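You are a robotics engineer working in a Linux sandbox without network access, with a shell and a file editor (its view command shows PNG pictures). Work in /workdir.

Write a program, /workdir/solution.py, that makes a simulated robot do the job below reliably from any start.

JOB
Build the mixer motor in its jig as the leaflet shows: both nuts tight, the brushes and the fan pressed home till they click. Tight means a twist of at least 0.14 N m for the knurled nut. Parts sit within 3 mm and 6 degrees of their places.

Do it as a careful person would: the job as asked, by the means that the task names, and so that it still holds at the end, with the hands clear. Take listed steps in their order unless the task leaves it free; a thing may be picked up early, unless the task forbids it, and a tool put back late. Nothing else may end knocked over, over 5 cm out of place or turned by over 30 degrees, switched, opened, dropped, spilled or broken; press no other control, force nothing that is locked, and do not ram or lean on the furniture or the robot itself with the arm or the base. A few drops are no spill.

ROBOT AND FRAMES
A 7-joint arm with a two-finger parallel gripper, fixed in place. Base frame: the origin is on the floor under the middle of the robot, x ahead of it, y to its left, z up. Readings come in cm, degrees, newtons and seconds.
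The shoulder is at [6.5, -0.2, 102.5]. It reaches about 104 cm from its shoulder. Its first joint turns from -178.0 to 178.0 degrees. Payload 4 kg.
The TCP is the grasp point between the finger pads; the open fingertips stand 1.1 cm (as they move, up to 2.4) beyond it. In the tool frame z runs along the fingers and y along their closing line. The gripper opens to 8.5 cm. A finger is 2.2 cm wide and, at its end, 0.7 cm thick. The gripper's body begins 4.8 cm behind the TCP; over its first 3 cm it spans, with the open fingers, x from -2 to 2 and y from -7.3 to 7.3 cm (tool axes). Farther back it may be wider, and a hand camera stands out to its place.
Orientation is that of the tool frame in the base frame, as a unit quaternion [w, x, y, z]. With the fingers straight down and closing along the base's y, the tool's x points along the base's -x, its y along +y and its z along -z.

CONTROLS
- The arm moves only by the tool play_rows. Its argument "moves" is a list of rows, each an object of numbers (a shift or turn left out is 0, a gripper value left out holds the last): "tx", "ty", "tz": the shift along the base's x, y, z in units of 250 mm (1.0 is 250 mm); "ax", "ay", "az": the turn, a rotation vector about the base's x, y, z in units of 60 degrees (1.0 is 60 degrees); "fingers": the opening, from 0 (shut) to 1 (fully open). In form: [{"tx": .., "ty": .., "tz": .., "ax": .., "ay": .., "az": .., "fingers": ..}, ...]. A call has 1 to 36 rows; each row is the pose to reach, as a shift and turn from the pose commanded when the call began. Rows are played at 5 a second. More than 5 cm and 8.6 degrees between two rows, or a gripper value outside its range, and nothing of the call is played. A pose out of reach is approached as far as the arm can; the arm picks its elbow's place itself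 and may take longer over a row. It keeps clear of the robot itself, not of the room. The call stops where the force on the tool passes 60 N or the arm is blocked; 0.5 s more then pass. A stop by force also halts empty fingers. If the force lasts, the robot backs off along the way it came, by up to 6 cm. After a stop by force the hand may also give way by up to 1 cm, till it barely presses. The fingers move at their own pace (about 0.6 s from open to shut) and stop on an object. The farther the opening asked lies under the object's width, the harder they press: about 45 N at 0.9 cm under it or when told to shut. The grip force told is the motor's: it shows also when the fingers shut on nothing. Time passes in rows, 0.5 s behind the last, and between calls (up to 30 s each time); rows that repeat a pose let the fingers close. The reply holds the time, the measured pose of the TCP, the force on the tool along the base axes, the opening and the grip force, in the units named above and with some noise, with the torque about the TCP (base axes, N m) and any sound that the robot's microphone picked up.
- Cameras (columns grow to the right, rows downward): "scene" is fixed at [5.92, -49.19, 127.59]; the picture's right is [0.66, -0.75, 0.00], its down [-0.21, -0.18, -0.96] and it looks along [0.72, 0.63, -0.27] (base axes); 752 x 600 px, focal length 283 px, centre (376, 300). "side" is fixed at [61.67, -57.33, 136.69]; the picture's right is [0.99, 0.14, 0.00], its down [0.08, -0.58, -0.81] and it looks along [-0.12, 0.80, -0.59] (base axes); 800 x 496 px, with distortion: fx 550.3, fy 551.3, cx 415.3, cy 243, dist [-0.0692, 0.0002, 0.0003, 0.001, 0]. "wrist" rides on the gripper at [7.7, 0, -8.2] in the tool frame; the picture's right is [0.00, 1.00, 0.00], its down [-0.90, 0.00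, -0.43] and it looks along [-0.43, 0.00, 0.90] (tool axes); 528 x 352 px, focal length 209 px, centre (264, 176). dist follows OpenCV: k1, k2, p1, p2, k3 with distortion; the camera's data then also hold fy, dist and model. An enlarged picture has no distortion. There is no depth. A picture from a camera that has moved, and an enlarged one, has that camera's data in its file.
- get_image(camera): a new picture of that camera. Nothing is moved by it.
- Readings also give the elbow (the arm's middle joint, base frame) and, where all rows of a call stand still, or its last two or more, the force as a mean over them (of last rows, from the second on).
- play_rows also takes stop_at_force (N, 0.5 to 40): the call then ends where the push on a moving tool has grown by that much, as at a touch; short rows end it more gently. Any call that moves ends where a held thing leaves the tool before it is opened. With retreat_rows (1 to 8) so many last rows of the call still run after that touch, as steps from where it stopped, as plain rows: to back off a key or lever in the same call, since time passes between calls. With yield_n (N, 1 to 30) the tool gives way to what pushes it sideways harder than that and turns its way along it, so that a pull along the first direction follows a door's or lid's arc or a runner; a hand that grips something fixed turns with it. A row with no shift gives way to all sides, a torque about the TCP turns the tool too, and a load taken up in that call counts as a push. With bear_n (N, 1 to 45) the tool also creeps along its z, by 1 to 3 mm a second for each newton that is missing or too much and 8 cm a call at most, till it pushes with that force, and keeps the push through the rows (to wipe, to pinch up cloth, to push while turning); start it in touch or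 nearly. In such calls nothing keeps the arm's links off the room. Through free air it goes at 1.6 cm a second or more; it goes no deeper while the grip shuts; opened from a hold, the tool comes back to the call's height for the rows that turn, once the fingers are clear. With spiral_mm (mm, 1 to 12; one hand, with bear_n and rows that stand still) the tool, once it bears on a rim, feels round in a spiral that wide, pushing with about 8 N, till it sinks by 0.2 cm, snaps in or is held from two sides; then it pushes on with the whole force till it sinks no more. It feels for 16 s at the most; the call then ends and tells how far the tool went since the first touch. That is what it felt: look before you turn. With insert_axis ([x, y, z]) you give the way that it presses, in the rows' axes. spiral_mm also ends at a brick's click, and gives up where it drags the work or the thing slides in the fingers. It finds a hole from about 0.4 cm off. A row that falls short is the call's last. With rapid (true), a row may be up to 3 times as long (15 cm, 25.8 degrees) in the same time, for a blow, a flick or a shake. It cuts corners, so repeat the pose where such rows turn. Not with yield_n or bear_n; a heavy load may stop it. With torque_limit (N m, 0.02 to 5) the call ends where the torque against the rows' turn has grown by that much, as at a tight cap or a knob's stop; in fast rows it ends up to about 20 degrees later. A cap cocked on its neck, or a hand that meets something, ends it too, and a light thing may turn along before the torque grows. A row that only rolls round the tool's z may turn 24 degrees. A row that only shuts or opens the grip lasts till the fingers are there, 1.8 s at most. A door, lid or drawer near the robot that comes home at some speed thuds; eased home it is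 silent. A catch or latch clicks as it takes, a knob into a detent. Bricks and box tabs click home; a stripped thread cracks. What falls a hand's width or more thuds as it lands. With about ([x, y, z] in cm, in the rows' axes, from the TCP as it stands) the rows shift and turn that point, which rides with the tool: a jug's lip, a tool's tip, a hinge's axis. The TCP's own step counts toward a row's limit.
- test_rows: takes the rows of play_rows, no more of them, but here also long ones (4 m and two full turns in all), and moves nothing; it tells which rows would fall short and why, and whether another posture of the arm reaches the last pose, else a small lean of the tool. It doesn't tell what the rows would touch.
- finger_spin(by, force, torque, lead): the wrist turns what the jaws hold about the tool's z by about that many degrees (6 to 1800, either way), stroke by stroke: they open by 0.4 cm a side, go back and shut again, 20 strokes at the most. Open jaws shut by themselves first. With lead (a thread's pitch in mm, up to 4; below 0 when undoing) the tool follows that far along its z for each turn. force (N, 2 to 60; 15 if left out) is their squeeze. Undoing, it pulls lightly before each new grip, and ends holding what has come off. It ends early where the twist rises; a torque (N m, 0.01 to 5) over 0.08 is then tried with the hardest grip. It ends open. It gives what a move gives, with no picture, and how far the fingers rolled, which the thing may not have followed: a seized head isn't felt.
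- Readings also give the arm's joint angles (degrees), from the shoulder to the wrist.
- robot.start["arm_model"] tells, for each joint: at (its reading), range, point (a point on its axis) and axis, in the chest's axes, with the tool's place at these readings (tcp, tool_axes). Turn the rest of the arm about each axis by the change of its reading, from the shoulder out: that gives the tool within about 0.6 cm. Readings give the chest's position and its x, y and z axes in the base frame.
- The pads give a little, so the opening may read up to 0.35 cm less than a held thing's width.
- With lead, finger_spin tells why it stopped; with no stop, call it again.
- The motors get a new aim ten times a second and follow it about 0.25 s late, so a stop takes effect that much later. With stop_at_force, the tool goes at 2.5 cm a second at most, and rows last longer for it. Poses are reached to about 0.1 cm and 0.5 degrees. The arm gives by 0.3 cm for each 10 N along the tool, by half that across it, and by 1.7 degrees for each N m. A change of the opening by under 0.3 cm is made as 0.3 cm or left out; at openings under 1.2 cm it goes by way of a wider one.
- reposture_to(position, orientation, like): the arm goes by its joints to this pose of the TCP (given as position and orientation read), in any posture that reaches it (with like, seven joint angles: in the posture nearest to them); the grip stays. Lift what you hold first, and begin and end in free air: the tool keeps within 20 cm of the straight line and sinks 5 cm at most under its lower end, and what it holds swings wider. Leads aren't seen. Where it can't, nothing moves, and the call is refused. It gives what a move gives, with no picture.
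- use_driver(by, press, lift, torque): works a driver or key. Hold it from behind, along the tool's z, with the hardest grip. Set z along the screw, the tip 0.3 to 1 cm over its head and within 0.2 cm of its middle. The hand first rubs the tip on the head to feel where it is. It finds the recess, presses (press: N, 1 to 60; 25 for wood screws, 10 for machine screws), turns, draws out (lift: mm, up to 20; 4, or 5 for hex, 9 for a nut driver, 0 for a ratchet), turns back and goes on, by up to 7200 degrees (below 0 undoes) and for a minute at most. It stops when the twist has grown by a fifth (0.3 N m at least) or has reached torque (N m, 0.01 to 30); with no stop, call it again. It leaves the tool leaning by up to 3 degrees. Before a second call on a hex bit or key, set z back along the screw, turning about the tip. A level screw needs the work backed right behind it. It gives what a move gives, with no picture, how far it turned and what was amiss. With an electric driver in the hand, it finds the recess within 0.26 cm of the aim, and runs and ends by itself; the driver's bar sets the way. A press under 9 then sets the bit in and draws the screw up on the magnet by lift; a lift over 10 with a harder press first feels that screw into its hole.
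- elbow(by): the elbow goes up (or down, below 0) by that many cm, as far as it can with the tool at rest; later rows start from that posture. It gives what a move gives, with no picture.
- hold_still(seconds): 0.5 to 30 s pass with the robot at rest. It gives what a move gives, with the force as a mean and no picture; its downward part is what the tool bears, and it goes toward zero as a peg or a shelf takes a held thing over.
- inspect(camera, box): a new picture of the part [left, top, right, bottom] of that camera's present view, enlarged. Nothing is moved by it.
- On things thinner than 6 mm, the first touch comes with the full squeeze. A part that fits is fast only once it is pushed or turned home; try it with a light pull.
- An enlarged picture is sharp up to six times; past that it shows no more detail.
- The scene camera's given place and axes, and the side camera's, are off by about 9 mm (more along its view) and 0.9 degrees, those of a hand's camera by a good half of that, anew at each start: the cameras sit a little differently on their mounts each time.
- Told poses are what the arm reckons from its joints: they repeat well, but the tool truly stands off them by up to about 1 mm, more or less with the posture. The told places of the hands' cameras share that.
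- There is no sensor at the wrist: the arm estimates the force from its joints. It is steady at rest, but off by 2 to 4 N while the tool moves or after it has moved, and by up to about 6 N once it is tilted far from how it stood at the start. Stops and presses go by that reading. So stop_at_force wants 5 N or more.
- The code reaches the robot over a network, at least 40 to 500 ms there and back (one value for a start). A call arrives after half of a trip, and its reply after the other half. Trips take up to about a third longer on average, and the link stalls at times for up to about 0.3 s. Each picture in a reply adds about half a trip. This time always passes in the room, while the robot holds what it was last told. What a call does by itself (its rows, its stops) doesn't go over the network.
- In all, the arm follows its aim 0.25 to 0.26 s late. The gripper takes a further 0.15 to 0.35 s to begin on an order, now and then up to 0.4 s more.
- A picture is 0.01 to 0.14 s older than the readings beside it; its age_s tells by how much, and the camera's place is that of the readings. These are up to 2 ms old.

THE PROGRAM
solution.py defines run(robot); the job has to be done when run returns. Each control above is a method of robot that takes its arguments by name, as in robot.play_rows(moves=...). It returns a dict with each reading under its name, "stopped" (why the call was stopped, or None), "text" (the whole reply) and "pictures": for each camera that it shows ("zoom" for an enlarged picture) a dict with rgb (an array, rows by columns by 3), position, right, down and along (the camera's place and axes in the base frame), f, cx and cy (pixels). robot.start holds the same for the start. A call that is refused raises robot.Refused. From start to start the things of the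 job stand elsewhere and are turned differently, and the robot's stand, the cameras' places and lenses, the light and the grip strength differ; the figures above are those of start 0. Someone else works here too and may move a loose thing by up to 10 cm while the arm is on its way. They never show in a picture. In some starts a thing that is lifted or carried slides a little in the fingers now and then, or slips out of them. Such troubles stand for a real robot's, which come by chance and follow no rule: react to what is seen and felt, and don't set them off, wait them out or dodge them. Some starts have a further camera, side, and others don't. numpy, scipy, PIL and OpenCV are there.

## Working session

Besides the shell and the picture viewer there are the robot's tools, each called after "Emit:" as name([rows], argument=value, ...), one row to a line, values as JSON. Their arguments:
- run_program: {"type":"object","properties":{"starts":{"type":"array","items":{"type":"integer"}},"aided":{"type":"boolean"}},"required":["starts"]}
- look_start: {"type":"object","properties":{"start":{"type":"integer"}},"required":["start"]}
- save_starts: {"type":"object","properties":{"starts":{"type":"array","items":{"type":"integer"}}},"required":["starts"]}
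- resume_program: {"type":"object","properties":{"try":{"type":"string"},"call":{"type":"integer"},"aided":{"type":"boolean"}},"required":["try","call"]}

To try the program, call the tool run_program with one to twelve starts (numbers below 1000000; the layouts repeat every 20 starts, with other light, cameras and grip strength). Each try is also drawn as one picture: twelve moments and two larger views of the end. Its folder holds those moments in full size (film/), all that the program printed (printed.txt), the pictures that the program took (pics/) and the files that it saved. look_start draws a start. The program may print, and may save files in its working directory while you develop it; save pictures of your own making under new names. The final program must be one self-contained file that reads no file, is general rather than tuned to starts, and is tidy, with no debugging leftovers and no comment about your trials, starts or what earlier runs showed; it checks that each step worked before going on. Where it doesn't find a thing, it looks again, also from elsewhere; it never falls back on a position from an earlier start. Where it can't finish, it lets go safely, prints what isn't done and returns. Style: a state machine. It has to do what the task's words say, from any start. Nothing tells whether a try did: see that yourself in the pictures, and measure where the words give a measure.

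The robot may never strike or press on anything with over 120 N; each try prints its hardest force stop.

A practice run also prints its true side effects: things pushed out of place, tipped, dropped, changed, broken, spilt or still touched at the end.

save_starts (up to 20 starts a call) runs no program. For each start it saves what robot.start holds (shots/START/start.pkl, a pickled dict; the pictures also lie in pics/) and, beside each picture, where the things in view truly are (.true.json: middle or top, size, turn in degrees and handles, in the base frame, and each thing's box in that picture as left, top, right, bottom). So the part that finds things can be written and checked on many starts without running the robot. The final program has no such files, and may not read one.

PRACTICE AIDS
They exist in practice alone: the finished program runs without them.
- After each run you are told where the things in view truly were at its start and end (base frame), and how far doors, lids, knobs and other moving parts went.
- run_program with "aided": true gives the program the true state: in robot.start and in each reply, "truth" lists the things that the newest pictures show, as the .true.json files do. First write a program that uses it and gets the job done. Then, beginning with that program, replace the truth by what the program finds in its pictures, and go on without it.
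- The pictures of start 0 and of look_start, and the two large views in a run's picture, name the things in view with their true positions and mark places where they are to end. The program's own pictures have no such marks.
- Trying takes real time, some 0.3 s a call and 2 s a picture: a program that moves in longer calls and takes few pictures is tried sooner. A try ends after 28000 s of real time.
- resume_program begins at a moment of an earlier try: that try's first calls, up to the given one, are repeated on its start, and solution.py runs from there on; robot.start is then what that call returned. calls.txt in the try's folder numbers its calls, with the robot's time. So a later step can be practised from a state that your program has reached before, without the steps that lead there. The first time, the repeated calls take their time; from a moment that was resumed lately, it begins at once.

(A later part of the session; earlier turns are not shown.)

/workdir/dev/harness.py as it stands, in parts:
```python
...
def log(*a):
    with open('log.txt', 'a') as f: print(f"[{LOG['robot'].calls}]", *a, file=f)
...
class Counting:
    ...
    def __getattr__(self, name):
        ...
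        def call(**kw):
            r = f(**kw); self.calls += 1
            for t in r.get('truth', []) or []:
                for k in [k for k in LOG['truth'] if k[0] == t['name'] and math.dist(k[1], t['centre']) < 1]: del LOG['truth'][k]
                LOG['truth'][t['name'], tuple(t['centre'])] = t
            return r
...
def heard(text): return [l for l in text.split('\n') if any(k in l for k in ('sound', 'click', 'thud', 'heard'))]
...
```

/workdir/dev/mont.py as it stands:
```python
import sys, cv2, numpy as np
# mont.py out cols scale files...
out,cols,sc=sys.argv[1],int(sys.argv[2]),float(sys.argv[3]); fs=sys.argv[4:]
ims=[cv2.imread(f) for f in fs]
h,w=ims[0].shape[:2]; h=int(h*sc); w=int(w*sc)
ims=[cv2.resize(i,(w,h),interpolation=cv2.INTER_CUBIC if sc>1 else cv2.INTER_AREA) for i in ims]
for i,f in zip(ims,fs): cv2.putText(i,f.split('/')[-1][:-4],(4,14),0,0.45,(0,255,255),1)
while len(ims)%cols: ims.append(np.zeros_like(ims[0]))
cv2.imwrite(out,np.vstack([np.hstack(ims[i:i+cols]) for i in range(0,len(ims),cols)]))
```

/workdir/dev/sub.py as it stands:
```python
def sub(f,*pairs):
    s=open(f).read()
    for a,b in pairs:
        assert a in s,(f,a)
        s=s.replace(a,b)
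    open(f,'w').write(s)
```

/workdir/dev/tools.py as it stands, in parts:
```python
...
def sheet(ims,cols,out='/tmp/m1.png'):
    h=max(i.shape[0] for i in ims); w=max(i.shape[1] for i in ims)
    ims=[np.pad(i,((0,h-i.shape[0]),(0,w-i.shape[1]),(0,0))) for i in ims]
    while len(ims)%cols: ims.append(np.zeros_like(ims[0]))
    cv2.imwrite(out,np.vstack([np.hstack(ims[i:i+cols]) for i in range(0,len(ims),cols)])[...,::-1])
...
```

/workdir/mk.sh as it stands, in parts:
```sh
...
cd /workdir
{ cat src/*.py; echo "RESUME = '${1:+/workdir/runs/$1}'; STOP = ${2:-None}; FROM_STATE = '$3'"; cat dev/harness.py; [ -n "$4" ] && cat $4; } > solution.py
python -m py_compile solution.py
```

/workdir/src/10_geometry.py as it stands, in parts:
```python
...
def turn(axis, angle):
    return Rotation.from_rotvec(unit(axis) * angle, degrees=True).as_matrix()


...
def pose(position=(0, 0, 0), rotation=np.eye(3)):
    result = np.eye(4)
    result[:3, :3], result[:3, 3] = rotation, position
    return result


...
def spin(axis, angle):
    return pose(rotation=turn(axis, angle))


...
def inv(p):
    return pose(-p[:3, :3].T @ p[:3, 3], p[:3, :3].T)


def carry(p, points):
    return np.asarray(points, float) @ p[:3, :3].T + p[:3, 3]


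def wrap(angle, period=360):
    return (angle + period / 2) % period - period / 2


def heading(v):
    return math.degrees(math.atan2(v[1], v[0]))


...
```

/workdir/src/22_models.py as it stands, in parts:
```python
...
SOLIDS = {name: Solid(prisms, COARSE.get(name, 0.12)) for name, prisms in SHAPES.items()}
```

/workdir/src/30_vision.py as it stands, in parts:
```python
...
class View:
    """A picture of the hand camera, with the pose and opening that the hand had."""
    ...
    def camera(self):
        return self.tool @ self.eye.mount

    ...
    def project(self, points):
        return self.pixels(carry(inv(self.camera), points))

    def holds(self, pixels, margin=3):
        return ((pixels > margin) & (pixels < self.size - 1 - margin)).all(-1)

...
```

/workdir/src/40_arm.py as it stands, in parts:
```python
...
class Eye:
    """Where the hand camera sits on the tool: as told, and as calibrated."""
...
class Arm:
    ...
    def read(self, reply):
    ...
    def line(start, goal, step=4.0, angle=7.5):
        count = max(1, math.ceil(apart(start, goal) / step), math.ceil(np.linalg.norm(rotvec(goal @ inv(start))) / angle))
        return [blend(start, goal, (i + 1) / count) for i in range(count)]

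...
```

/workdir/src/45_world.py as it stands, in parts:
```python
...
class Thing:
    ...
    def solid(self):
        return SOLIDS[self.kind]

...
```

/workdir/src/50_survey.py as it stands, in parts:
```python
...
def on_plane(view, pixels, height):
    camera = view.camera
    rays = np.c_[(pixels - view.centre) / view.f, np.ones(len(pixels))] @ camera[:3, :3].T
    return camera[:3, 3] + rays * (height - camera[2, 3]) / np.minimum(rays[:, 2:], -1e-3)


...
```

Emit:
run_program(starts=[20,21,22,23,24,25,26,27,28,29], aided=true)

```text
start 20: the program ran to its end; ended at 217 s after 120 calls; force stops 0; side effects: none; picture: runs/037_start20/film.png
truly, at the start (base frame, cm): lower bracket middle [65.4, 28.6, 80.3], turned -40.0 degrees; sealed bearing middle [48.6, 6.5, 73.7], turned -92.0 degrees; mixer armature middle [45.2, 65.8, 73.8], turned 61.0 degrees; air baffle middle [43.6, 53.8, 72.8], turned 18.0 degrees; field coil middle [53.5, 39.3, 75.6], turned -100.0 degrees; upper bracket middle [41.6, 28.5, 73.7], turned -44.0 degrees; sealed bearing middle [48.4, 0.5, 73.7], turned -92.0 degrees; spacer sleeve middle [65.8, 19.4, 74.1], turned -167.0 degrees; spacer sleeve middle [57.8, 27.0, 74.1], turned -179.0 degrees; knurled nut middle [77.9, -7.8, 72.8], turned -47.0 degrees; carbon brush middle [65.5, 6.0, 72.7], turned -93.0 degrees; knurled nut middle [48.3, -12.9, 72.8], turned 24.0 degrees; carbon brush middle [62.4, -4.5, 72.7], turned -75.0 degrees; cooling fan middle [57.1, -10.6, 72.8], turned 50.0 degrees; parts board middle [44.9, 0.6, 73.0], turned -92.0 degrees
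truly, at the end (base frame, cm): lower bracket middle [65.4, 28.6, 80.3], turned -40.0 degrees; sealed bearing middle [48.6, 6.5, 73.7], turned -92.0 degrees; mixer armature middle [45.2, 65.8, 73.8], turned 61.0 degrees; air baffle middle [43.6, 53.8, 72.8], turned 18.0 degrees; field coil middle [53.5, 39.3, 75.6], turned -100.0 degrees; upper bracket middle [41.6, 28.5, 73.7], turned -44.0 degrees; sealed bearing middle [48.4, 0.5, 73.7], turned -92.0 degrees; spacer sleeve middle [65.8, 19.4, 74.1], turned -167.0 degrees; spacer sleeve middle [57.8, 27.0, 74.1], turned -179.0 degrees; knurled nut middle [77.9, -7.8, 72.8], turned -47.0 degrees; carbon brush middle [65.5, 6.0, 72.7], turned -93.0 degrees; knurled nut middle [48.3, -12.9, 72.8], turned 24.0 degrees; carbon brush middle [62.4, -4.5, 72.7], turned -75.0 degrees; cooling fan middle [57.1, -10.6, 72.8], turned 50.0 degrees; parts board middle [44.9, 0.6, 73.0], turned -92.0 degrees
done 0 None

start 21: the program ran to its end; ended at 53 s after 51 calls; force stops 0; side effects: none; picture: runs/037_start21/film.png
truly, at the start (base frame, cm): lower bracket middle [32.9, 61.8, 80.3], turned -40.0 degrees; sealed bearing middle [47.8, 29.2, 73.7], turned -48.0 degrees; mixer armature middle [5.2, 72.6, 73.8], turned 47.0 degrees; air baffle middle [2.7, 63.8, 72.8], turned -28.0 degrees; field coil middle [17.5, 49.1, 75.6], turned 8.0 degrees; upper bracket middle [43.2, 55.0, 73.7], turned -57.0 degrees; sealed bearing middle [51.8, 24.7, 73.7], turned -48.0 degrees; spacer sleeve middle [33.0, 31.9, 74.1], turned 58.0 degrees; spacer sleeve middle [59.8, 8.8, 74.1], turned 172.0 degrees; knurled nut middle [51.1, 33.7, 72.8], turned 4.0 degrees; carbon brush middle [60.2, 29.2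, 72.7], turned -71.0 degrees; knurled nut middle [60.7, 36.2, 72.8], turned 57.0 degrees; carbon brush middle [68.8, 29.4, 72.7], turned -70.0 degrees; cooling fan middle [53.3, 47.0, 72.8], turned 13.0 degrees; drilled block middle [18.2, 67.7, 73.2], turned -45.0 degrees
truly, at the end (base frame, cm): lower bracket middle [32.9, 61.8, 80.3], turned -40.0 degrees; sealed bearing middle [47.8, 29.2, 73.7], turned -48.0 degrees; mixer armature middle [5.2, 72.6, 73.8], turned 47.0 degrees; air baffle middle [2.7, 63.8, 72.8], turned -28.0 degrees; field coil middle [17.5, 49.1, 75.6], turned 8.0 degrees; upper bracket middle [43.2, 55.0, 73.7], turned -57.0 degrees; sealed bearing middle [51.8, 24.7, 73.7], turned -48.0 degrees; spacer sleeve middle [33.0, 31.9, 74.1], turned 58.0 degrees; spacer sleeve middle [59.8, 8.8, 74.1], turned 172.0 degrees; knurled nut middle [51.1, 33.7, 72.8], turned 4.0 degrees; carbon brush middle [60.2, 29.2, 72.7], turned -71.0 degrees; knurled nut middle [60.7, 36.2, 72.8], turned 57.0 degrees; carbon brush middle [68.8, 29.4, 72.7], turned -70.0 degrees; cooling fan middle [53.3, 47.0, 72.8], turned 13.0 degrees; drilled block middle [18.2, 67.7, 73.2], turned -45.0 degrees
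done 0 survey

start 22: the program ran to its end; ended at 2 s after 1 calls; force stops 0; side effects: none; picture: runs/037_start22/film.png
truly, at the start (base frame, cm): lower bracket middle [8.2, 80.3, 80.3], turned -126.0 degrees; sealed bearing middle [44.1, 33.1, 73.7], turned -34.0 degrees; mixer armature middle [30.6, 62.4, 73.8], turned -123.0 degrees; air baffle middle [2.5, 67.0, 72.8], turned -34.0 degrees; field coil middle [19.9, 60.4, 75.6], turned 147.0 degrees; upper bracket middle [48.3, 54.6, 73.7], turned -106.0 degrees; sealed bearing middle [49.1, 29.8, 73.7], turned -34.0 degrees; spacer sleeve middle [47.8, 26.2, 74.9], turned 175.0 degrees; spacer sleeve middle [26.1, 40.5, 72.6], turned -44.0 degrees; knurled nut middle [39.6, 50.5, 72.8], turned -28.0 degrees; carbon brush middle [51.3, 40.3, 72.7], turned -22.0 degrees; knurled nut middle [21.4, 44.7, 72.8], turned 73.0 degrees; carbon brush middle [58.5, 34.2, 72.7], turned -47.0 degrees; cooling fan middle [66.4, 33.2, 72.8], turned 58.0 degrees; drilled block middle [14.7, 71.3, 73.2], turned -45.0 degrees
truly, at the end (base frame, cm): lower bracket middle [8.2, 80.3, 80.3], turned -126.0 degrees; sealed bearing middle [44.1, 33.1, 73.7], turned -34.0 degrees; mixer armature middle [30.6, 62.4, 73.8], turned -123.0 degrees; air baffle middle [2.5, 67.0, 72.8], turned -34.0 degrees; field coil middle [19.9, 60.4, 75.6], turned 147.0 degrees; upper bracket middle [48.3, 54.6, 73.7], turned -106.0 degrees; sealed bearing middle [49.1, 29.8, 73.7], turned -34.0 degrees; spacer sleeve middle [47.8, 26.2, 74.9], turned 175.0 degrees; spacer sleeve middle [26.1, 40.5, 72.6], turned -44.0 degrees; knurled nut middle [39.6, 50.5, 72.8], turned -28.0 degrees; carbon brush middle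 [51.3, 40.3, 72.7], turned -22.0 degrees; knurled nut middle [21.4, 44.7, 72.8], turned 73.0 degrees; carbon brush middle [58.5, 34.2, 72.7], turned -47.0 degrees; cooling fan middle [66.4, 33.2, 72.8], turned 58.0 degrees; drilled block middle [14.7, 71.3, 73.2], turned -45.0 degrees
done 0 survey

start 23: the program ran to its end; ended at 202 s after 120 calls; force stops 0; side effects: none; picture: runs/037_start23/film.png
truly, at the start (base frame, cm): lower bracket middle [20.1, 60.5, 80.3], turned -160.0 degrees; sealed bearing middle [46.5, 38.8, 73.7], turned -45.0 degrees; mixer armature middle [37.5, 59.9, 73.8], turned 75.0 degrees; air baffle middle [5.9, 68.6, 72.8], turned -45.0 degrees; field coil middle [43.4, 67.3, 75.6], turned 142.0 degrees; upper bracket middle [42.4, 52.0, 73.7], turned -149.0 degrees; sealed bearing middle [50.8, 34.5, 73.7], turned -45.0 degrees; spacer sleeve middle [19.5, 50.3, 74.1], turned -149.0 degrees; spacer sleeve middle [33.4, 36.5, 74.1], turned -144.0 degrees; knurled nut middle [24.2, 49.5, 72.8], turned -159.0 degrees; carbon brush middle [59.4, 37.2, 72.7], turned -50.0 degrees; knurled nut middle [62.6, 46.0, 72.8], turned -173.0 degrees; carbon brush middle [66.2, 43.6, 72.7], turned -30.0 degrees; cooling fan middle [56.3, 18.0, 72.8], turned -105.0 degrees; drilled block middle [18.2, 74.8, 73.2], turned -45.0 degrees
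truly, at the end (base frame, cm): lower bracket middle [20.1, 60.5, 80.3], turned -160.0 degrees; sealed bearing middle [46.5, 38.8, 73.7], turned -45.0 degrees; mixer armature middle [37.5, 59.9, 73.8], turned 75.0 degrees; air baffle middle [5.9, 68.6, 72.8], turned -45.0 degrees; field coil middle [43.4, 67.3, 75.6], turned 142.0 degrees; upper bracket middle [42.4, 52.0, 73.7], turned -149.0 degrees; sealed bearing middle [50.8, 34.5, 73.7], turned -45.0 degrees; spacer sleeve middle [19.5, 50.3, 74.1], turned -149.0 degrees; spacer sleeve middle [33.4, 36.5, 74.1], turned -144.0 degrees; knurled nut middle [24.2, 49.5, 72.8], turned -159.0 degrees; carbon brush middle [59.4, 37.2, 72.7], turned -50.0 degrees; knurled nut middle [62.6, 46.0, 72.8], turned -173.0 degrees; carbon brush middle [66.2, 43.6, 72.7], turned -30.0 degrees; cooling fan middle [56.3, 18.0, 72.8], turned -105.0 degrees; parts board middle [48.3, 32.1, 73.0], turned -45.0 degrees
done 0 None

start 24: the program ran to its end; ended at 200 s after 129 calls; force stops 0; side effects: none; picture: runs/037_start24/film.png
truly, at the start (base frame, cm): lower bracket middle [28.5, 55.6, 80.3], turned 73.0 degrees; sealed bearing middle [42.8, 29.3, 73.7], turned -45.0 degrees; mixer armature middle [8.2, 73.8, 73.8], turned -37.0 degrees; air baffle middle [5.1, 54.9, 72.8], turned -149.0 degrees; field coil middle [16.2, 48.4, 75.6], turned -57.0 degrees; upper bracket middle [27.6, 34.1, 73.7], turned -135.0 degrees; sealed bearing middle [47.0, 25.0, 73.7], turned -45.0 degrees; spacer sleeve middle [39.2, 32.2, 73.2], turned -118.0 degrees; spacer sleeve middle [37.9, 16.3, 74.1], turned -92.0 degrees; knurled nut middle [61.0, 29.4, 72.8], turned 90.0 degrees; carbon brush middle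 [55.7, 40.1, 72.7], turned -42.0 degrees; knurled nut middle [55.5, 33.0, 72.8], turned 134.0 degrees; carbon brush middle [58.5, 36.5, 72.7], turned -52.0 degrees; cooling fan middle [46.1, 43.4, 72.8], turned -175.0 degrees; parts board middle [44.5, 22.6, 73.0], turned -45.0 degrees
truly, at the end (base frame, cm): lower bracket middle [28.5, 55.6, 80.3], turned 73.0 degrees; sealed bearing middle [42.8, 29.3, 73.7], turned -45.0 degrees; mixer armature middle [8.2, 73.8, 73.8], turned -37.0 degrees; air baffle middle [5.1, 54.9, 72.8], turned -149.0 degrees; field coil middle [16.2, 48.4, 75.6], turned -57.0 degrees; upper bracket middle [27.6, 34.1, 73.7], turned -135.0 degrees; sealed bearing middle [47.0, 25.0, 73.7], turned -45.0 degrees; spacer sleeve middle [39.2, 32.2, 73.2], turned -118.0 degrees; spacer sleeve middle [37.9, 16.3, 74.1], turned -92.0 degrees; knurled nut middle [61.0, 29.4, 72.8], turned 90.0 degrees; carbon brush middle [55.7, 40.1, 72.7], turned -42.0 degrees; knurled nut middle [55.5, 33.0, 72.8], turned 134.0 degrees; carbon brush middle [58.5, 36.5, 72.7], turned -52.0 degrees; parts board middle [44.5, 22.6, 73.0], turned -45.0 degrees
done 0 None

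start 25: the program ran to its end; ended at 188 s after 123 calls; force stops 0; side effects: none; picture: runs/037_start25/film.png
truly, at the start (base frame, cm): lower bracket middle [41.2, 60.5, 80.3], turned 128.0 degrees; sealed bearing middle [50.1, 28.8, 73.7], turned -54.0 degrees; mixer armature middle [25.2, 64.6, 73.8], turned -149.0 degrees; air baffle middle [30.4, 52.4, 72.8], turned 67.0 degrees; field coil middle [22.7, 40.9, 75.6], turned 92.0 degrees; upper bracket middle [58.4, 34.6, 73.7], turned -72.0 degrees; sealed bearing middle [53.6, 23.9, 73.7], turned -54.0 degrees; spacer sleeve middle [69.1, 35.5, 74.1], turned -17.0 degrees; spacer sleeve middle [59.3, 6.3, 74.1], turned 33.0 degrees; knurled nut middle [59.9, 11.6, 72.8], turned -49.0 degrees; carbon brush middle [69.3, 30.8, 72.7], turned -53.0 degrees; knurled nut middle [60.5, 44.1, 72.8], turned 42.0 degrees; carbon brush middle [70.2, 20.6, 72.7], turned -33.0 degrees; cooling fan middle [43.0, 47.6, 72.8], turned -117.0 degrees; drilled block middle [18.4, 60.9, 73.2], turned -16.0 degrees
truly, at the end (base frame, cm): lower bracket middle [41.2, 60.5, 80.3], turned 128.0 degrees; sealed bearing middle [50.1, 28.8, 73.7], turned -54.0 degrees; mixer armature middle [25.2, 64.6, 73.8], turned -149.0 degrees; air baffle middle [30.4, 52.4, 72.8], turned 67.0 degrees; field coil middle [22.7, 40.9, 75.6], turned 92.0 degrees; upper bracket middle [58.4, 34.6, 73.7], turned -72.0 degrees; sealed bearing middle [53.6, 23.9, 73.7], turned -54.0 degrees; spacer sleeve middle [69.1, 35.5, 74.1], turned -17.0 degrees; spacer sleeve middle [59.3, 6.3, 74.1], turned 33.0 degrees; knurled nut middle [59.9, 11.6, 72.8], turned -49.0 degrees; carbon brush middle [69.3, 30.8, 72.7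], turned -53.0 degrees; knurled nut middle [60.5, 44.1, 72.8], turned 42.0 degrees; carbon brush middle [70.2, 20.6, 72.7], turned -33.0 degrees; cooling fan middle [43.0, 47.6, 72.8], turned -117.0 degrees; parts board middle [50.8, 21.9, 73.0], turned -54.0 degrees
done 0 None

start 26: the program ran to its end; ended at 230 s after 123 calls; force stops 0; side effects: none; picture: runs/037_start26/film.png
truly, at the start (base frame, cm): lower bracket middle [51.7, 51.0, 80.3], turned 38.0 degrees; sealed bearing middle [50.7, 26.3, 73.7], turned -45.0 degrees; mixer armature middle [28.2, 43.4, 73.9], turned 109.0 degrees; air baffle middle [25.2, 52.2, 72.8], turned -85.0 degrees; field coil middle [43.9, 59.5, 75.6], turned -121.0 degrees; upper bracket middle [60.9, 38.2, 73.7], turned 24.0 degrees; sealed bearing middle [55.0, 22.1, 73.7], turned -45.0 degrees; spacer sleeve middle [68.4, 22.0, 74.1], turned 166.0 degrees; spacer sleeve middle [52.7, 43.0, 74.1], turned -78.0 degrees; knurled nut middle [33.2, 31.5, 72.8], turned 120.0 degrees; carbon brush middle [60.0, 25.7, 72.7], turned -17.0 degrees; knurled nut middle [46.7, 23.8, 73.6], turned 60.0 degrees; carbon brush middle [72.1, 27.7, 72.7], turned -17.0 degrees; cooling fan middle [75.5, 24.0, 72.8], turned 123.0 degrees; parts board middle [52.5, 19.6, 73.0], turned -45.0 degrees
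truly, at the end (base frame, cm): lower bracket middle [51.7, 51.0, 80.3], turned 38.0 degrees; sealed bearing middle [50.7, 26.3, 73.7], turned -45.0 degrees; mixer armature middle [28.2, 43.4, 73.9], turned 109.0 degrees; air baffle middle [25.2, 52.2, 72.8], turned -85.0 degrees; field coil middle [43.9, 59.5, 75.6], turned -121.0 degrees; upper bracket middle [60.9, 38.2, 73.7], turned 24.0 degrees; sealed bearing middle [55.0, 22.1, 73.7], turned -45.0 degrees; spacer sleeve middle [68.4, 22.0, 74.1], turned 166.0 degrees; spacer sleeve middle [52.7, 43.0, 74.1], turned -78.0 degrees; knurled nut middle [33.2, 31.5, 72.8], turned 120.0 degrees; carbon brush middle [60.0, 25.7, 72.7], turned -17.0 degrees; knurled nut middle [46.7, 23.8, 73.6], turned 60.0 degrees; carbon brush middle [72.1, 27.7, 72.7], turned -17.0 degrees; cooling fan middle [75.5, 24.0, 72.8], turned 123.0 degrees; parts board middle [52.5, 19.6, 73.0], turned -45.0 degrees; salvaged wire skein middle [112.3, 31.7, 72.8], turned -45.0 degrees
done 0 None

start 27: the program ran to its end; ended at 215 s after 124 calls; force stops 0; side effects: none; picture: runs/037_start27/film.png
truly, at the start (base frame, cm): lower bracket middle [4.7, 64.6, 80.3], turned -94.0 degrees; sealed bearing middle [47.7, 32.3, 73.7], turned -55.0 degrees; mixer armature middle [20.5, 44.4, 74.0], turned 89.0 degrees; air baffle middle [21.8, 37.9, 72.8], turned -51.0 degrees; field coil middle [33.0, 61.1, 75.6], turned -35.0 degrees; upper bracket middle [44.0, 51.4, 73.7], turned 61.0 degrees; sealed bearing middle [51.2, 27.4, 73.7], turned -55.0 degrees; spacer sleeve middle [41.5, 62.5, 74.1], turned -147.0 degrees; spacer sleeve middle [27.5, 53.6, 74.1], turned 175.0 degrees; knurled nut middle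 [66.8, 29.7, 72.8], turned -134.0 degrees; carbon brush middle [61.9, 38.6, 72.7], turned -67.0 degrees; knurled nut middle [54.0, 50.0, 72.8], turned 119.0 degrees; carbon brush middle [63.0, 19.9, 72.7], turned -54.0 degrees; cooling fan middle [40.5, 29.1, 73.9], turned -82.0 degrees; drilled block middle [18.2, 67.7, 73.2], turned -45.0 degrees
truly, at the end (base frame, cm): lower bracket middle [4.7, 64.6, 80.3], turned -94.0 degrees; sealed bearing middle [47.7, 32.3, 73.7], turned -55.0 degrees; mixer armature middle [20.5, 44.4, 74.0], turned 89.0 degrees; field coil middle [33.0, 61.1, 75.6], turned -35.0 degrees; upper bracket middle [44.0, 51.4, 73.7], turned 61.0 degrees; sealed bearing middle [51.2, 27.4, 73.7], turned -55.0 degrees; spacer sleeve middle [41.5, 62.5, 74.1], turned -147.0 degrees; spacer sleeve middle [27.5, 53.6, 74.1], turned 175.0 degrees; knurled nut middle [66.8, 29.7, 72.8], turned -134.0 degrees; carbon brush middle [61.9, 38.6, 72.7], turned -67.0 degrees; knurled nut middle [54.0, 50.0, 72.8], turned 119.0 degrees; carbon brush middle [63.0, 19.9, 72.7], turned -54.0 degrees; cooling fan middle [40.5, 29.1, 73.9], turned -82.0 degrees; parts board middle [48.3, 25.4, 73.0], turned -55.0 degrees
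done 0 None

start 28: the program ran to its end; ended at 204 s after 124 calls; force stops 0; side effects: none; picture: runs/037_start28/film.png
truly, at the start (base frame, cm): lower bracket middle [67.3, 32.7, 80.3], turned 66.0 degrees; sealed bearing middle [54.2, 25.2, 73.7], turned -42.0 degrees; mixer armature middle [31.3, 41.8, 73.8], turned 136.0 degrees; air baffle middle [23.4, 46.7, 72.8], turned 72.0 degrees; field coil middle [38.5, 57.3, 75.6], turned -97.0 degrees; upper bracket middle [58.9, 45.0, 73.7], turned 142.0 degrees; sealed bearing middle [58.6, 21.2, 73.7], turned -42.0 degrees; spacer sleeve middle [64.7, 5.1, 74.1], turned 125.0 degrees; spacer sleeve middle [33.1, 29.8, 74.1], turned 123.0 degrees; knurled nut middle [51.4, 39.6, 72.8], turned -162.0 degrees; carbon brush middle [67.1, 23.1, 72.7], turned -45.0 degrees; knurled nut middle [39.3, 24.4, 72.8], turned -134.0 degrees; carbon brush middle [73.3, 28.0, 72.7], turned -22.0 degrees; cooling fan middle [76.2, 22.5, 72.8], turned -168.0 degrees; parts board middle [56.3, 18.6, 73.0], turned -42.0 degrees
truly, at the end (base frame, cm): lower bracket middle [67.3, 32.7, 80.3], turned 66.0 degrees; sealed bearing middle [54.2, 25.2, 73.7], turned -42.0 degrees; mixer armature middle [31.3, 41.8, 73.8], turned 136.0 degrees; air baffle middle [23.4, 46.7, 72.8], turned 72.0 degrees; field coil middle [38.5, 57.3, 75.6], turned -97.0 degrees; upper bracket middle [58.9, 45.0, 73.7], turned 142.0 degrees; sealed bearing middle [58.6, 21.2, 73.7], turned -42.0 degrees; spacer sleeve middle [64.7, 5.1, 74.1], turned 125.0 degrees; spacer sleeve middle [33.1, 29.8, 74.1], turned 123.0 degrees; knurled nut middle [51.4, 39.6, 72.8], turned -162.0 degrees; carbon brush middle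 [67.1, 23.1, 72.7], turned -45.0 degrees; knurled nut middle [39.3, 24.4, 72.8], turned -134.0 degrees; carbon brush middle [73.3, 28.0, 72.7], turned -22.0 degrees; cooling fan middle [76.2, 22.5, 72.8], turned -168.0 degrees; parts board middle [56.3, 18.6, 73.0], turned -42.0 degrees
done 0 None

start 29: the program ran to its end; ended at 225 s after 120 calls; force stops 0; side effects: none; picture: runs/037_start29/film.png
truly, at the start (base frame, cm): lower bracket middle [39.7, 67.7, 80.3], turned 36.0 degrees; sealed bearing middle [57.1, 35.2, 73.7], turned -45.0 degrees; mixer armature middle [42.8, 78.6, 73.8], turned -137.0 degrees; air baffle middle [14.7, 68.1, 72.8], turned -74.0 degrees; field coil middle [50.5, 58.0, 75.6], turned -127.0 degrees; upper bracket middle [65.4, 39.9, 73.7], turned 37.0 degrees; sealed bearing middle [61.4, 31.0, 73.7], turned -45.0 degrees; spacer sleeve middle [55.1, 51.1, 74.1], turned -122.0 degrees; spacer sleeve middle [38.6, 41.2, 74.1], turned 107.0 degrees; knurled nut middle [68.0, 20.2, 72.8], turned 55.0 degrees; carbon brush middle [70.5, 33.7, 72.7], turned -45.0 degrees; knurled nut middle [41.0, 37.9, 72.8], turned 68.0 degrees; carbon brush middle [74.1, 30.2, 72.7], turned -45.0 degrees; cooling fan middle [70.4, 29.6, 73.6], turned -109.0 degrees; parts board middle [58.9, 28.5, 73.0], turned -45.0 degrees
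truly, at the end (base frame, cm): lower bracket middle [39.7, 67.7, 80.3], turned 36.0 degrees; sealed bearing middle [57.1, 35.2, 73.7], turned -45.0 degrees; mixer armature middle [42.8, 78.6, 73.8], turned -137.0 degrees; field coil middle [50.5, 58.0, 75.6], turned -127.0 degrees; upper bracket middle [65.4, 39.9, 73.7], turned 37.0 degrees; sealed bearing middle [61.4, 31.0, 73.7], turned -45.0 degrees; spacer sleeve middle [55.1, 51.1, 74.1], turned -122.0 degrees; spacer sleeve middle [38.6, 41.2, 74.1], turned 107.0 degrees; knurled nut middle [68.0, 20.2, 72.8], turned 55.0 degrees; carbon brush middle [70.5, 33.7, 72.7], turned -45.0 degrees; knurled nut middle [41.0, 37.9, 72.8], turned 68.0 degrees; carbon brush middle [74.1, 30.2, 72.7], turned -45.0 degrees; cooling fan middle [70.4, 29.6, 73.6], turned -109.0 degrees; parts board middle [58.9, 28.5, 73.0], turned -45.0 degrees
done 0 None
```

```bash
cd /workdir; awk 'NR%4==0' /tmp/mem.txt | head -30 | tr '\n' ';'; for d in runs/037_*; do echo $d $(tail -n 4 $d/log.txt | cut -c1-110 | tr '\n' ' '); done
```

```text
00:30:36 714 9 0.32;00:31:16 1481 19 0.59;00:31:56 1645 17 0.78;00:32:36 1020 12 0.59;runs/037_start20 [64] calibrated jig=[49.8 24.97 71.95] misfit=0.01 [64] cal 53.79806208610535 [120] end 122.37253522872925
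runs/037_start21 offset = tool[:3, 3] - self.shoulder ~~~~^^^^^^^ TypeError: 'NoneType' object is not subscriptable
runs/037_start22 File "solution.py", line 1199, in glide raise Trouble("the arm was stopped on its way") <run_path>.Trouble: the arm was stopped on its way
runs/037_start23 [64] calibrated jig=[35.17 49.37 71.96] misfit=0.01 [64] cal 50.398688316345215 [120] end 116.58712553977966
runs/037_start24 [73] calibrated jig=[31.62 38.66 72.03] misfit=0.02 [73] cal 57.6647584438324 [129] end 120.50955939292908
runs/037_start25 [67] calibrated jig=[38.73 38.78 71.97] misfit=0.01 [67] cal 49.7992639541626 [123] end 111.06309509277344
runs/037_start26 [67] calibrated jig=[38.66 38.79 71.97] misfit=0.01 [67] cal 59.21638774871826 [123] end 128.35348224639893
runs/037_start27 [67] calibrated jig=[35.23 42.28 71.95] misfit=0.01 [67] cal 56.97737956047058 [124] end 125.02780890464783
runs/037_start28 [68] calibrated jig=[42.3 35.31 71.96] misfit=0.01 [68] cal 54.423232555389404 [124] end 120.34798431396484
runs/037_start29 [64] calibrated jig=[45.78 45.78 71.99] misfit=0.01 [64] cal 56.08092141151428 [120] end 124.66567611694336
```

```bash
cd /workdir && cat runs/037_start22/calls.txt; ls runs/037_start22 runs/037_start21/pics | head -40 | tr '\n' ' '; python - <<'E'
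import pickle
for s in range(20):
    p=pickle.load(open(f'shots/{s}/start.pkl','rb')); print(s,p['position'],p['orientation'],p['joint angles'])
E
python dev/mont.py /tmp/m1.png 6 0.5 $(ls runs/037_start21/pics/*zoom*.png | head -18)
```

```text
1 2.1 s play_rows
runs/037_start21/pics: 000_scene.json 000_scene.png 000_side.json 000_side.png 000_wrist.json 000_wrist.png 002_zoom.json 002_zoom.png 006_zoom.json 006_zoom.png 009_zoom.json 009_zoom.png 013_zoom.json 013_zoom.png 016_zoom.json 016_zoom.png 020_zoom.json 020_zoom.png 023_zoom.json 023_zoom.png 027_zoom.json 027_zoom.png 030_zoom.json 030_zoom.png 034_zoom.json 034_zoom.png 037_zoom.json 037_zoom.png 041_zoom.json 041_zoom.png 044_zoom.json 044_zoom.png 048_zoom.json 048_zoom.png 051_zoom.json 051_zoom.png 055_zoom.json 055_zoom.png 058_zoom.json 0 [25.29, 38.34, 101.41] [0.0, -0.001, 1.0, 0.0] [62.9, 18.2, -0.3, 90.4, 0.1, 71.4, 116.9]
1 [16.13, 43.07, 104.96] [0.0, 0.0, 1.0, 0.0] [73.5, 18.8, -4.4, 83.1, 1.5, 78.2, 102.1]
2 [48.05, 25.39, 96.71] [0.0, -0.001, 1.0, 0.0] [15.8, 30.7, -24.5, 83.1, 13.1, 69.0, 138.1]
3 [16.95, 46.19, 99.24] [0.0, -0.001, 1.0, 0.001] [74.6, 25.0, -2.8, 84.4, 1.3, 70.5, 102.5]
4 [2.47, 45.93, 103.89] [0.0, 0.0, 1.0, 0.0] [93.4, 21.5, -1.1, 81.0, 0.4, 77.5, 85.4]
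5 [35.14, 26.74, 106.78] [0.0, -0.001, 1.0, 0.0] [36.4, 12.2, -7.6, 88.7, 1.7, 79.2, 136.0]
6 [54.34, 6.96, 96.61] [0.0, 0.0, 1.0, 0.0] [-24.9, 41.2, -60.5, 83.1, 36.2, 76.6, 142.2]
7 [47.38, 26.67, 105.79] [0.0, 0.0, 1.0, 0.0] [22.1, 26.6, -17.7, 71.1, 7.9, 83.5, 141.1]
8 [16.26, 38.67, 97.97] [0.0, -0.001, 1.0, 0.0] [72.2, 16.5, -3.5, 99.9, 1.1, 63.7, 104.0]
9 [7.96, 45.27, 105.46] [0.0, 0.0, 1.0, 0.0] [87.7, 20.0, 0.5, 80.3, -0.2, 79.7, 92.8]
10 [24.03, 39.22, 101.66] [0.0, 0.0, 1.0, 0.0] [64.7, 18.4, -0.6, 89.7, 0.2, 71.9, 114.7]
11 [13.82, 39.57, 97.75] [-0.001, 0.0, 1.0, 0.001] [77.3, 16.9, -1.6, 99.7, 0.4, 63.4, 101.0]
12 [26.22, 37.77, 97.17] [0.0, 0.001, 1.0, 0.0] [61.2, 20.3, -0.6, 95.8, 0.3, 63.9, 118.0]
13 [12.55, 44.01, 95.96] [0.0, 0.0, 1.0, 0.0] [80.2, 23.1, -1.7, 93.9, 0.7, 62.9, 97.9]
14 [46.24, 22.01, 102.66] [0.0, 0.0, 1.0, 0.0] [5.8, 25.5, -35.1, 82.3, 14.7, 76.8, 138.3]
15 [7.99, 45.31, 98.79] [0.0, 0.0, 1.0, 0.001] [83.3, 22.8, -5.8, 89.0, 2.4, 68.3, 90.5]
16 [12.38, 44.31, 106.18] [0.001, 0.0, 1.0, 0.001] [80.8, 19.1, -1.3, 80.3, 0.5, 80.6, 97.9]
17 [32.17, 35.36, 97.34] [0.0, 0.0, 1.0, 0.0] [48.9, 21.9, -6.2, 93.2, 2.6, 65.0, 124.2]
18 [7.76, 45.38, 106.28] [0.0, 0.0, 1.0, 0.0] [88.9, 19.9, 1.9, 78.9, -0.7, 81.2, 93.0]
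19 [21.07, 40.86, 98.62] [0.001, 0.0, 1.0, 0.001] [66.2, 20.5, -4.7, 92.7, 1.8, 66.8, 108.7]
```

View /tmp/m1.png

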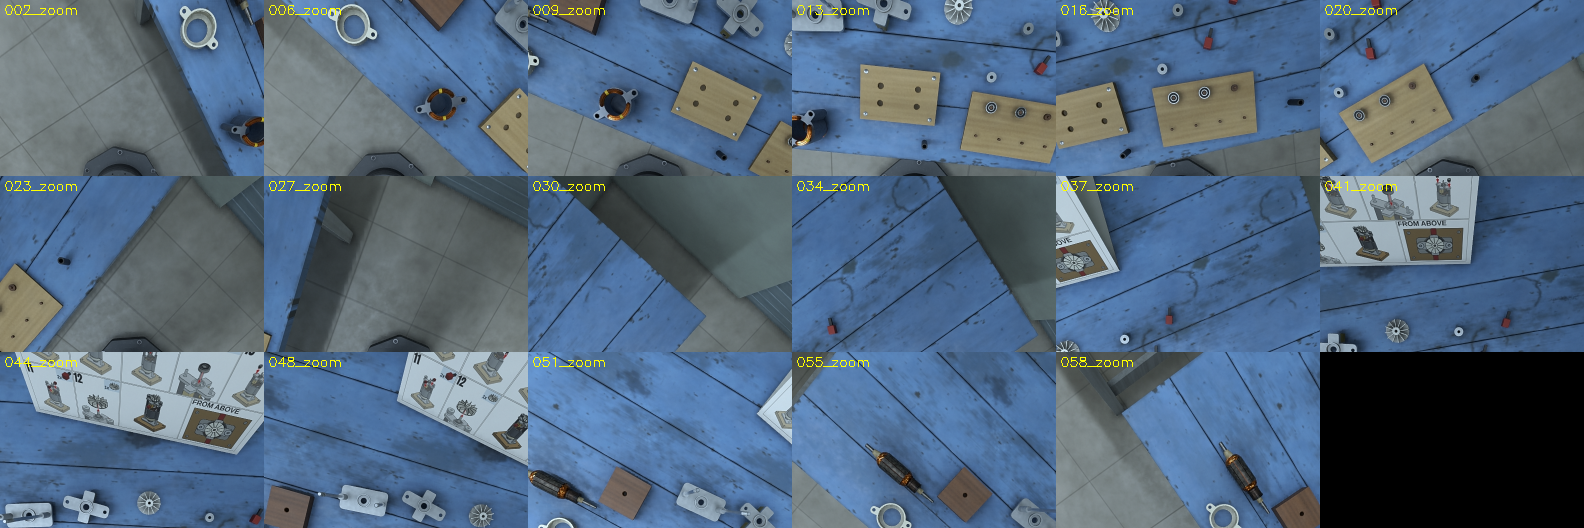

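```bash
cd /workdir && python - <<'E'
exec(open('dev/sub.py').read())
sub('dev/harness.py',("r = f(**kw); self.calls += 1","r = f(**kw); self.calls += 1\n            if r.get('stopped') and 'stop_at_force' not in kw: log('STOP', name, r['stopped'])\n            if 'heard' in r['text']: log('HEARD', heard(r['text']))"))
E
cat >> dev/tools.py <<'E'
NAMES = {"lower bracket": "lower bracket", "sealed bearing": "bearing", "mixer armature": "armature", "air baffle": "air baffle", "field coil": "field coil", "upper bracket": "upper bracket", "spacer sleeve": "sleeve", "knurled nut": "nut", "carbon brush": "brush", "cooling fan": "fan", "drilled block": "block", "parts board": "board", "leaflet": "leaflet"}
def note(*a,**k): pass
def from_truth(t):
    kind = NAMES.get(t['name'])
    if not kind: return None
    R = turn(Z, t['yaw']); c = np.array(t['centre'], float)
    if kind == 'leaflet': return Thing(kind, pose(np.r_[c[:2], 72] - R @ Y * 9.65, R @ turn(X, 62.5)))
    if kind == 'brush': R = turn(Z, t['yaw'] + 90)
    elif t['tilt'] > 5: R = R @ turn(X, t['tilt'])
    th=Thing(kind, pose(c - R @ SOLIDS[kind].middle, R)); th.tilt=t['tilt']
    return th
def load_data(path):
    d=pickle.load(open(path+'/data.pkl','rb')); eye=Eye(d['told']); eye.mount=d['mount']; eye.doubt=0.25
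    def mk(z): return View(dict(z,rgb=cv2.imdecode(z['png'],1)),z['tool'],z['w'],eye)
    d['eye']=eye; d['survey']=[mk(z) for z in d['survey']]; d['mk']=mk
    d['things']=[x for x in map(from_truth,d.get('truth2',d['truth'])) if x]
    return d
E
cat > /tmp/t.py <<'E'
exec(open('/workdir/dev/tools.py').read())
import os
S={}
for p in sorted(glob.glob('runs/037_*')):
    if not os.path.exists(p+'/data.pkl'): continue
    d=load_data(p); V=d['survey']
    px=np.vstack([v.rgb[::4,::4].reshape(-1,3) for v in V]).astype(float)+2
    br=np.log(px[:,2]/px[:,0]); tab=px[(br>np.percentile(br,65))&(br<np.percentile(br,95))]; T=np.median(tab,0)
    lv=[]
    for v in V:
        q=v.rgb.reshape(-1,3)[::7].astype(float)+2; m=np.log(q[:,2]/q[:,0])>np.log(T[2]/T[0])-0.15
        lv.append(np.median(q[m].sum(1))/T.sum() if m.mean()>0.03 else np.nan)
    J=d['jig']; 
    if J[:3,1]@(J[:3,3]-d['shoulder'])<0: J=J@spin(Z,180)
    rel={t.kind:(carry(inv(J),t.pose[:3,3]).round(1)[:2].tolist(),round(wrap(heading(t.pose[:,0])-heading(J[:,0])))) for t in d['things'] if t.kind in('leaflet','board','block')}
    print(p[-2:],T,np.log(T[2]/T[0]).round(2),np.nanmin(lv).round(2),np.nanmax(lv).round(2),rel)
    for t in d['things']+[Thing('jig',d['jig'])]:
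        for v,l in zip(V,lv):
            sk=t.solid.skin; eye=carry(inv(t.pose),v.camera[:3,3]); 
            uv=v.project(carry(t.pose,sk)); m=v.holds(uv)
            if m.mean()<0.9 or np.isnan(l): continue
            mask=np.zeros(v.rgb.shape[:2],np.uint8)
            for a,b in uv[m][::1]: cv2.circle(mask,(int(a),int(b)),2,1,-1)
            mask=cv2.erode(cv2.morphologyEx(mask,cv2.MORPH_CLOSE,np.ones((3,3))),np.ones((7,7)))>0
            c=v.rgb[mask].astype(float)[::3]+2
            S.setdefault(t.kind,[]).append(np.c_[np.log(c/T/l),c/T*(100,140,190)/l][np.random.permutation(len(c))[:60]])
    for v,l in zip(V,lv):
        if np.isnan(l): continue
        g=np.random.rand(200,2)*(v.size-1); P=on_plane(v,g,72); q=carry(inv(J),P)
        ok=(abs(q[:,0])<45)&(q[:,1]>-6)&(q[:,1]<22)
        for t in d['things']+[Thing('jig',d['jig'])]:
            if t.kind!='leaflet': ok&=cKDTree(v.project(t.skin)).query(g)[0]>6
        c=v.rgb[g[ok,1].astype(int),g[ok,0].astype(int)].astype(float)+2
        S.setdefault('table',[]).append(np.c_[np.log(c/T/l),c/T*(100,140,190)/l])
ims=[]
for k,a in S.items():
    a=np.vstack(a); im=np.full((200,420,3),255,np.uint8)
    l=a[:,:3].mean(1); u=a[:,0]-a[:,2]; w=a[:,1]-(a[:,0]+a[:,2])/2
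    for g in (0,0.5,1,1.5,2): cv2.line(im,(int(30+g*70),0),(int(30+g*70),200),(200,200,200)); cv2.line(im,(int(240+g*70),0),(int(240+g*70),200),(200,200,200))
    for g in (-2,-1,0): cv2.line(im,(0,int(55-g*60)),(200,int(55-g*60)),(200,200,200))
    for g in (-0.5,0): cv2.line(im,(210,int(55-g*150)),(420,int(55-g*150)),(200,200,200))
    for li,ui,wi,c in zip(l,u,w,a[:,3:]):
        c=tuple(int(min(215,x)) for x in c); cv2.circle(im,(int(30+ui*70),int(55-li*60)),1,c,-1); cv2.circle(im,(int(240+ui*70),int(55-wi*150)),1,c,-1)
    cv2.putText(im,k,(130,192),0,0.5,(255,0,0)); ims.append(im)
sheet(ims,4)
E
python /tmp/t.py
```

```text
20 [ 81. 100. 122.] 0.41 0.87 1.27 {'block': ([-30.0, 6.1], 0), 'leaflet': ([-0.2, 25.9], -1), 'board': ([24.4, -5.0], -2)}
23 [ 94. 119. 149.] 0.46 0.86 1.14 {'block': ([-30.0, 5.8], 0), 'leaflet': ([-0.8, 23.6], 1), 'board': ([21.5, -2.8], 0)}
24 [ 85. 114. 150.] 0.57 0.88 1.22 {'block': ([-30.0, 6.0], 0), 'leaflet': ([8.0, 31.5], 18), 'board': ([20.5, -2.2], 0)}
25 [112. 131. 154.] 0.32 0.84 1.19 {'block': ([-30.0, 1.2], 29), 'leaflet': ([7.6, 25.4], -1), 'board': ([20.5, -3.3], -9)}
26 [ 95. 117. 141.] 0.39 0.88 1.23 {'block': ([-29.9, 6.1], 0), 'leaflet': ([-3.0, 29.1], -7), 'board': ([23.3, -3.8], 0)}
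27 [ 93. 117. 146.] 0.45 0.79 1.2 {'block': ([-30.0, 5.9], 0), 'leaflet': ([-8.2, 27.2], -6), 'board': ([21.2, -2.7], -10)}
28 [ 92. 117. 141.] 0.43 0.84 1.18 {'block': ([-30.0, 6.0], 0), 'leaflet': ([2.1, 32.0], -15), 'board': ([21.7, -1.9], 3)}
29 [115. 149. 191.] 0.51 0.87 1.25 {'block': ([-30.1, 6.0], 0), 'leaflet': ([2.1, 30.1], 0), 'board': ([21.5, -2.9], 0)}
```

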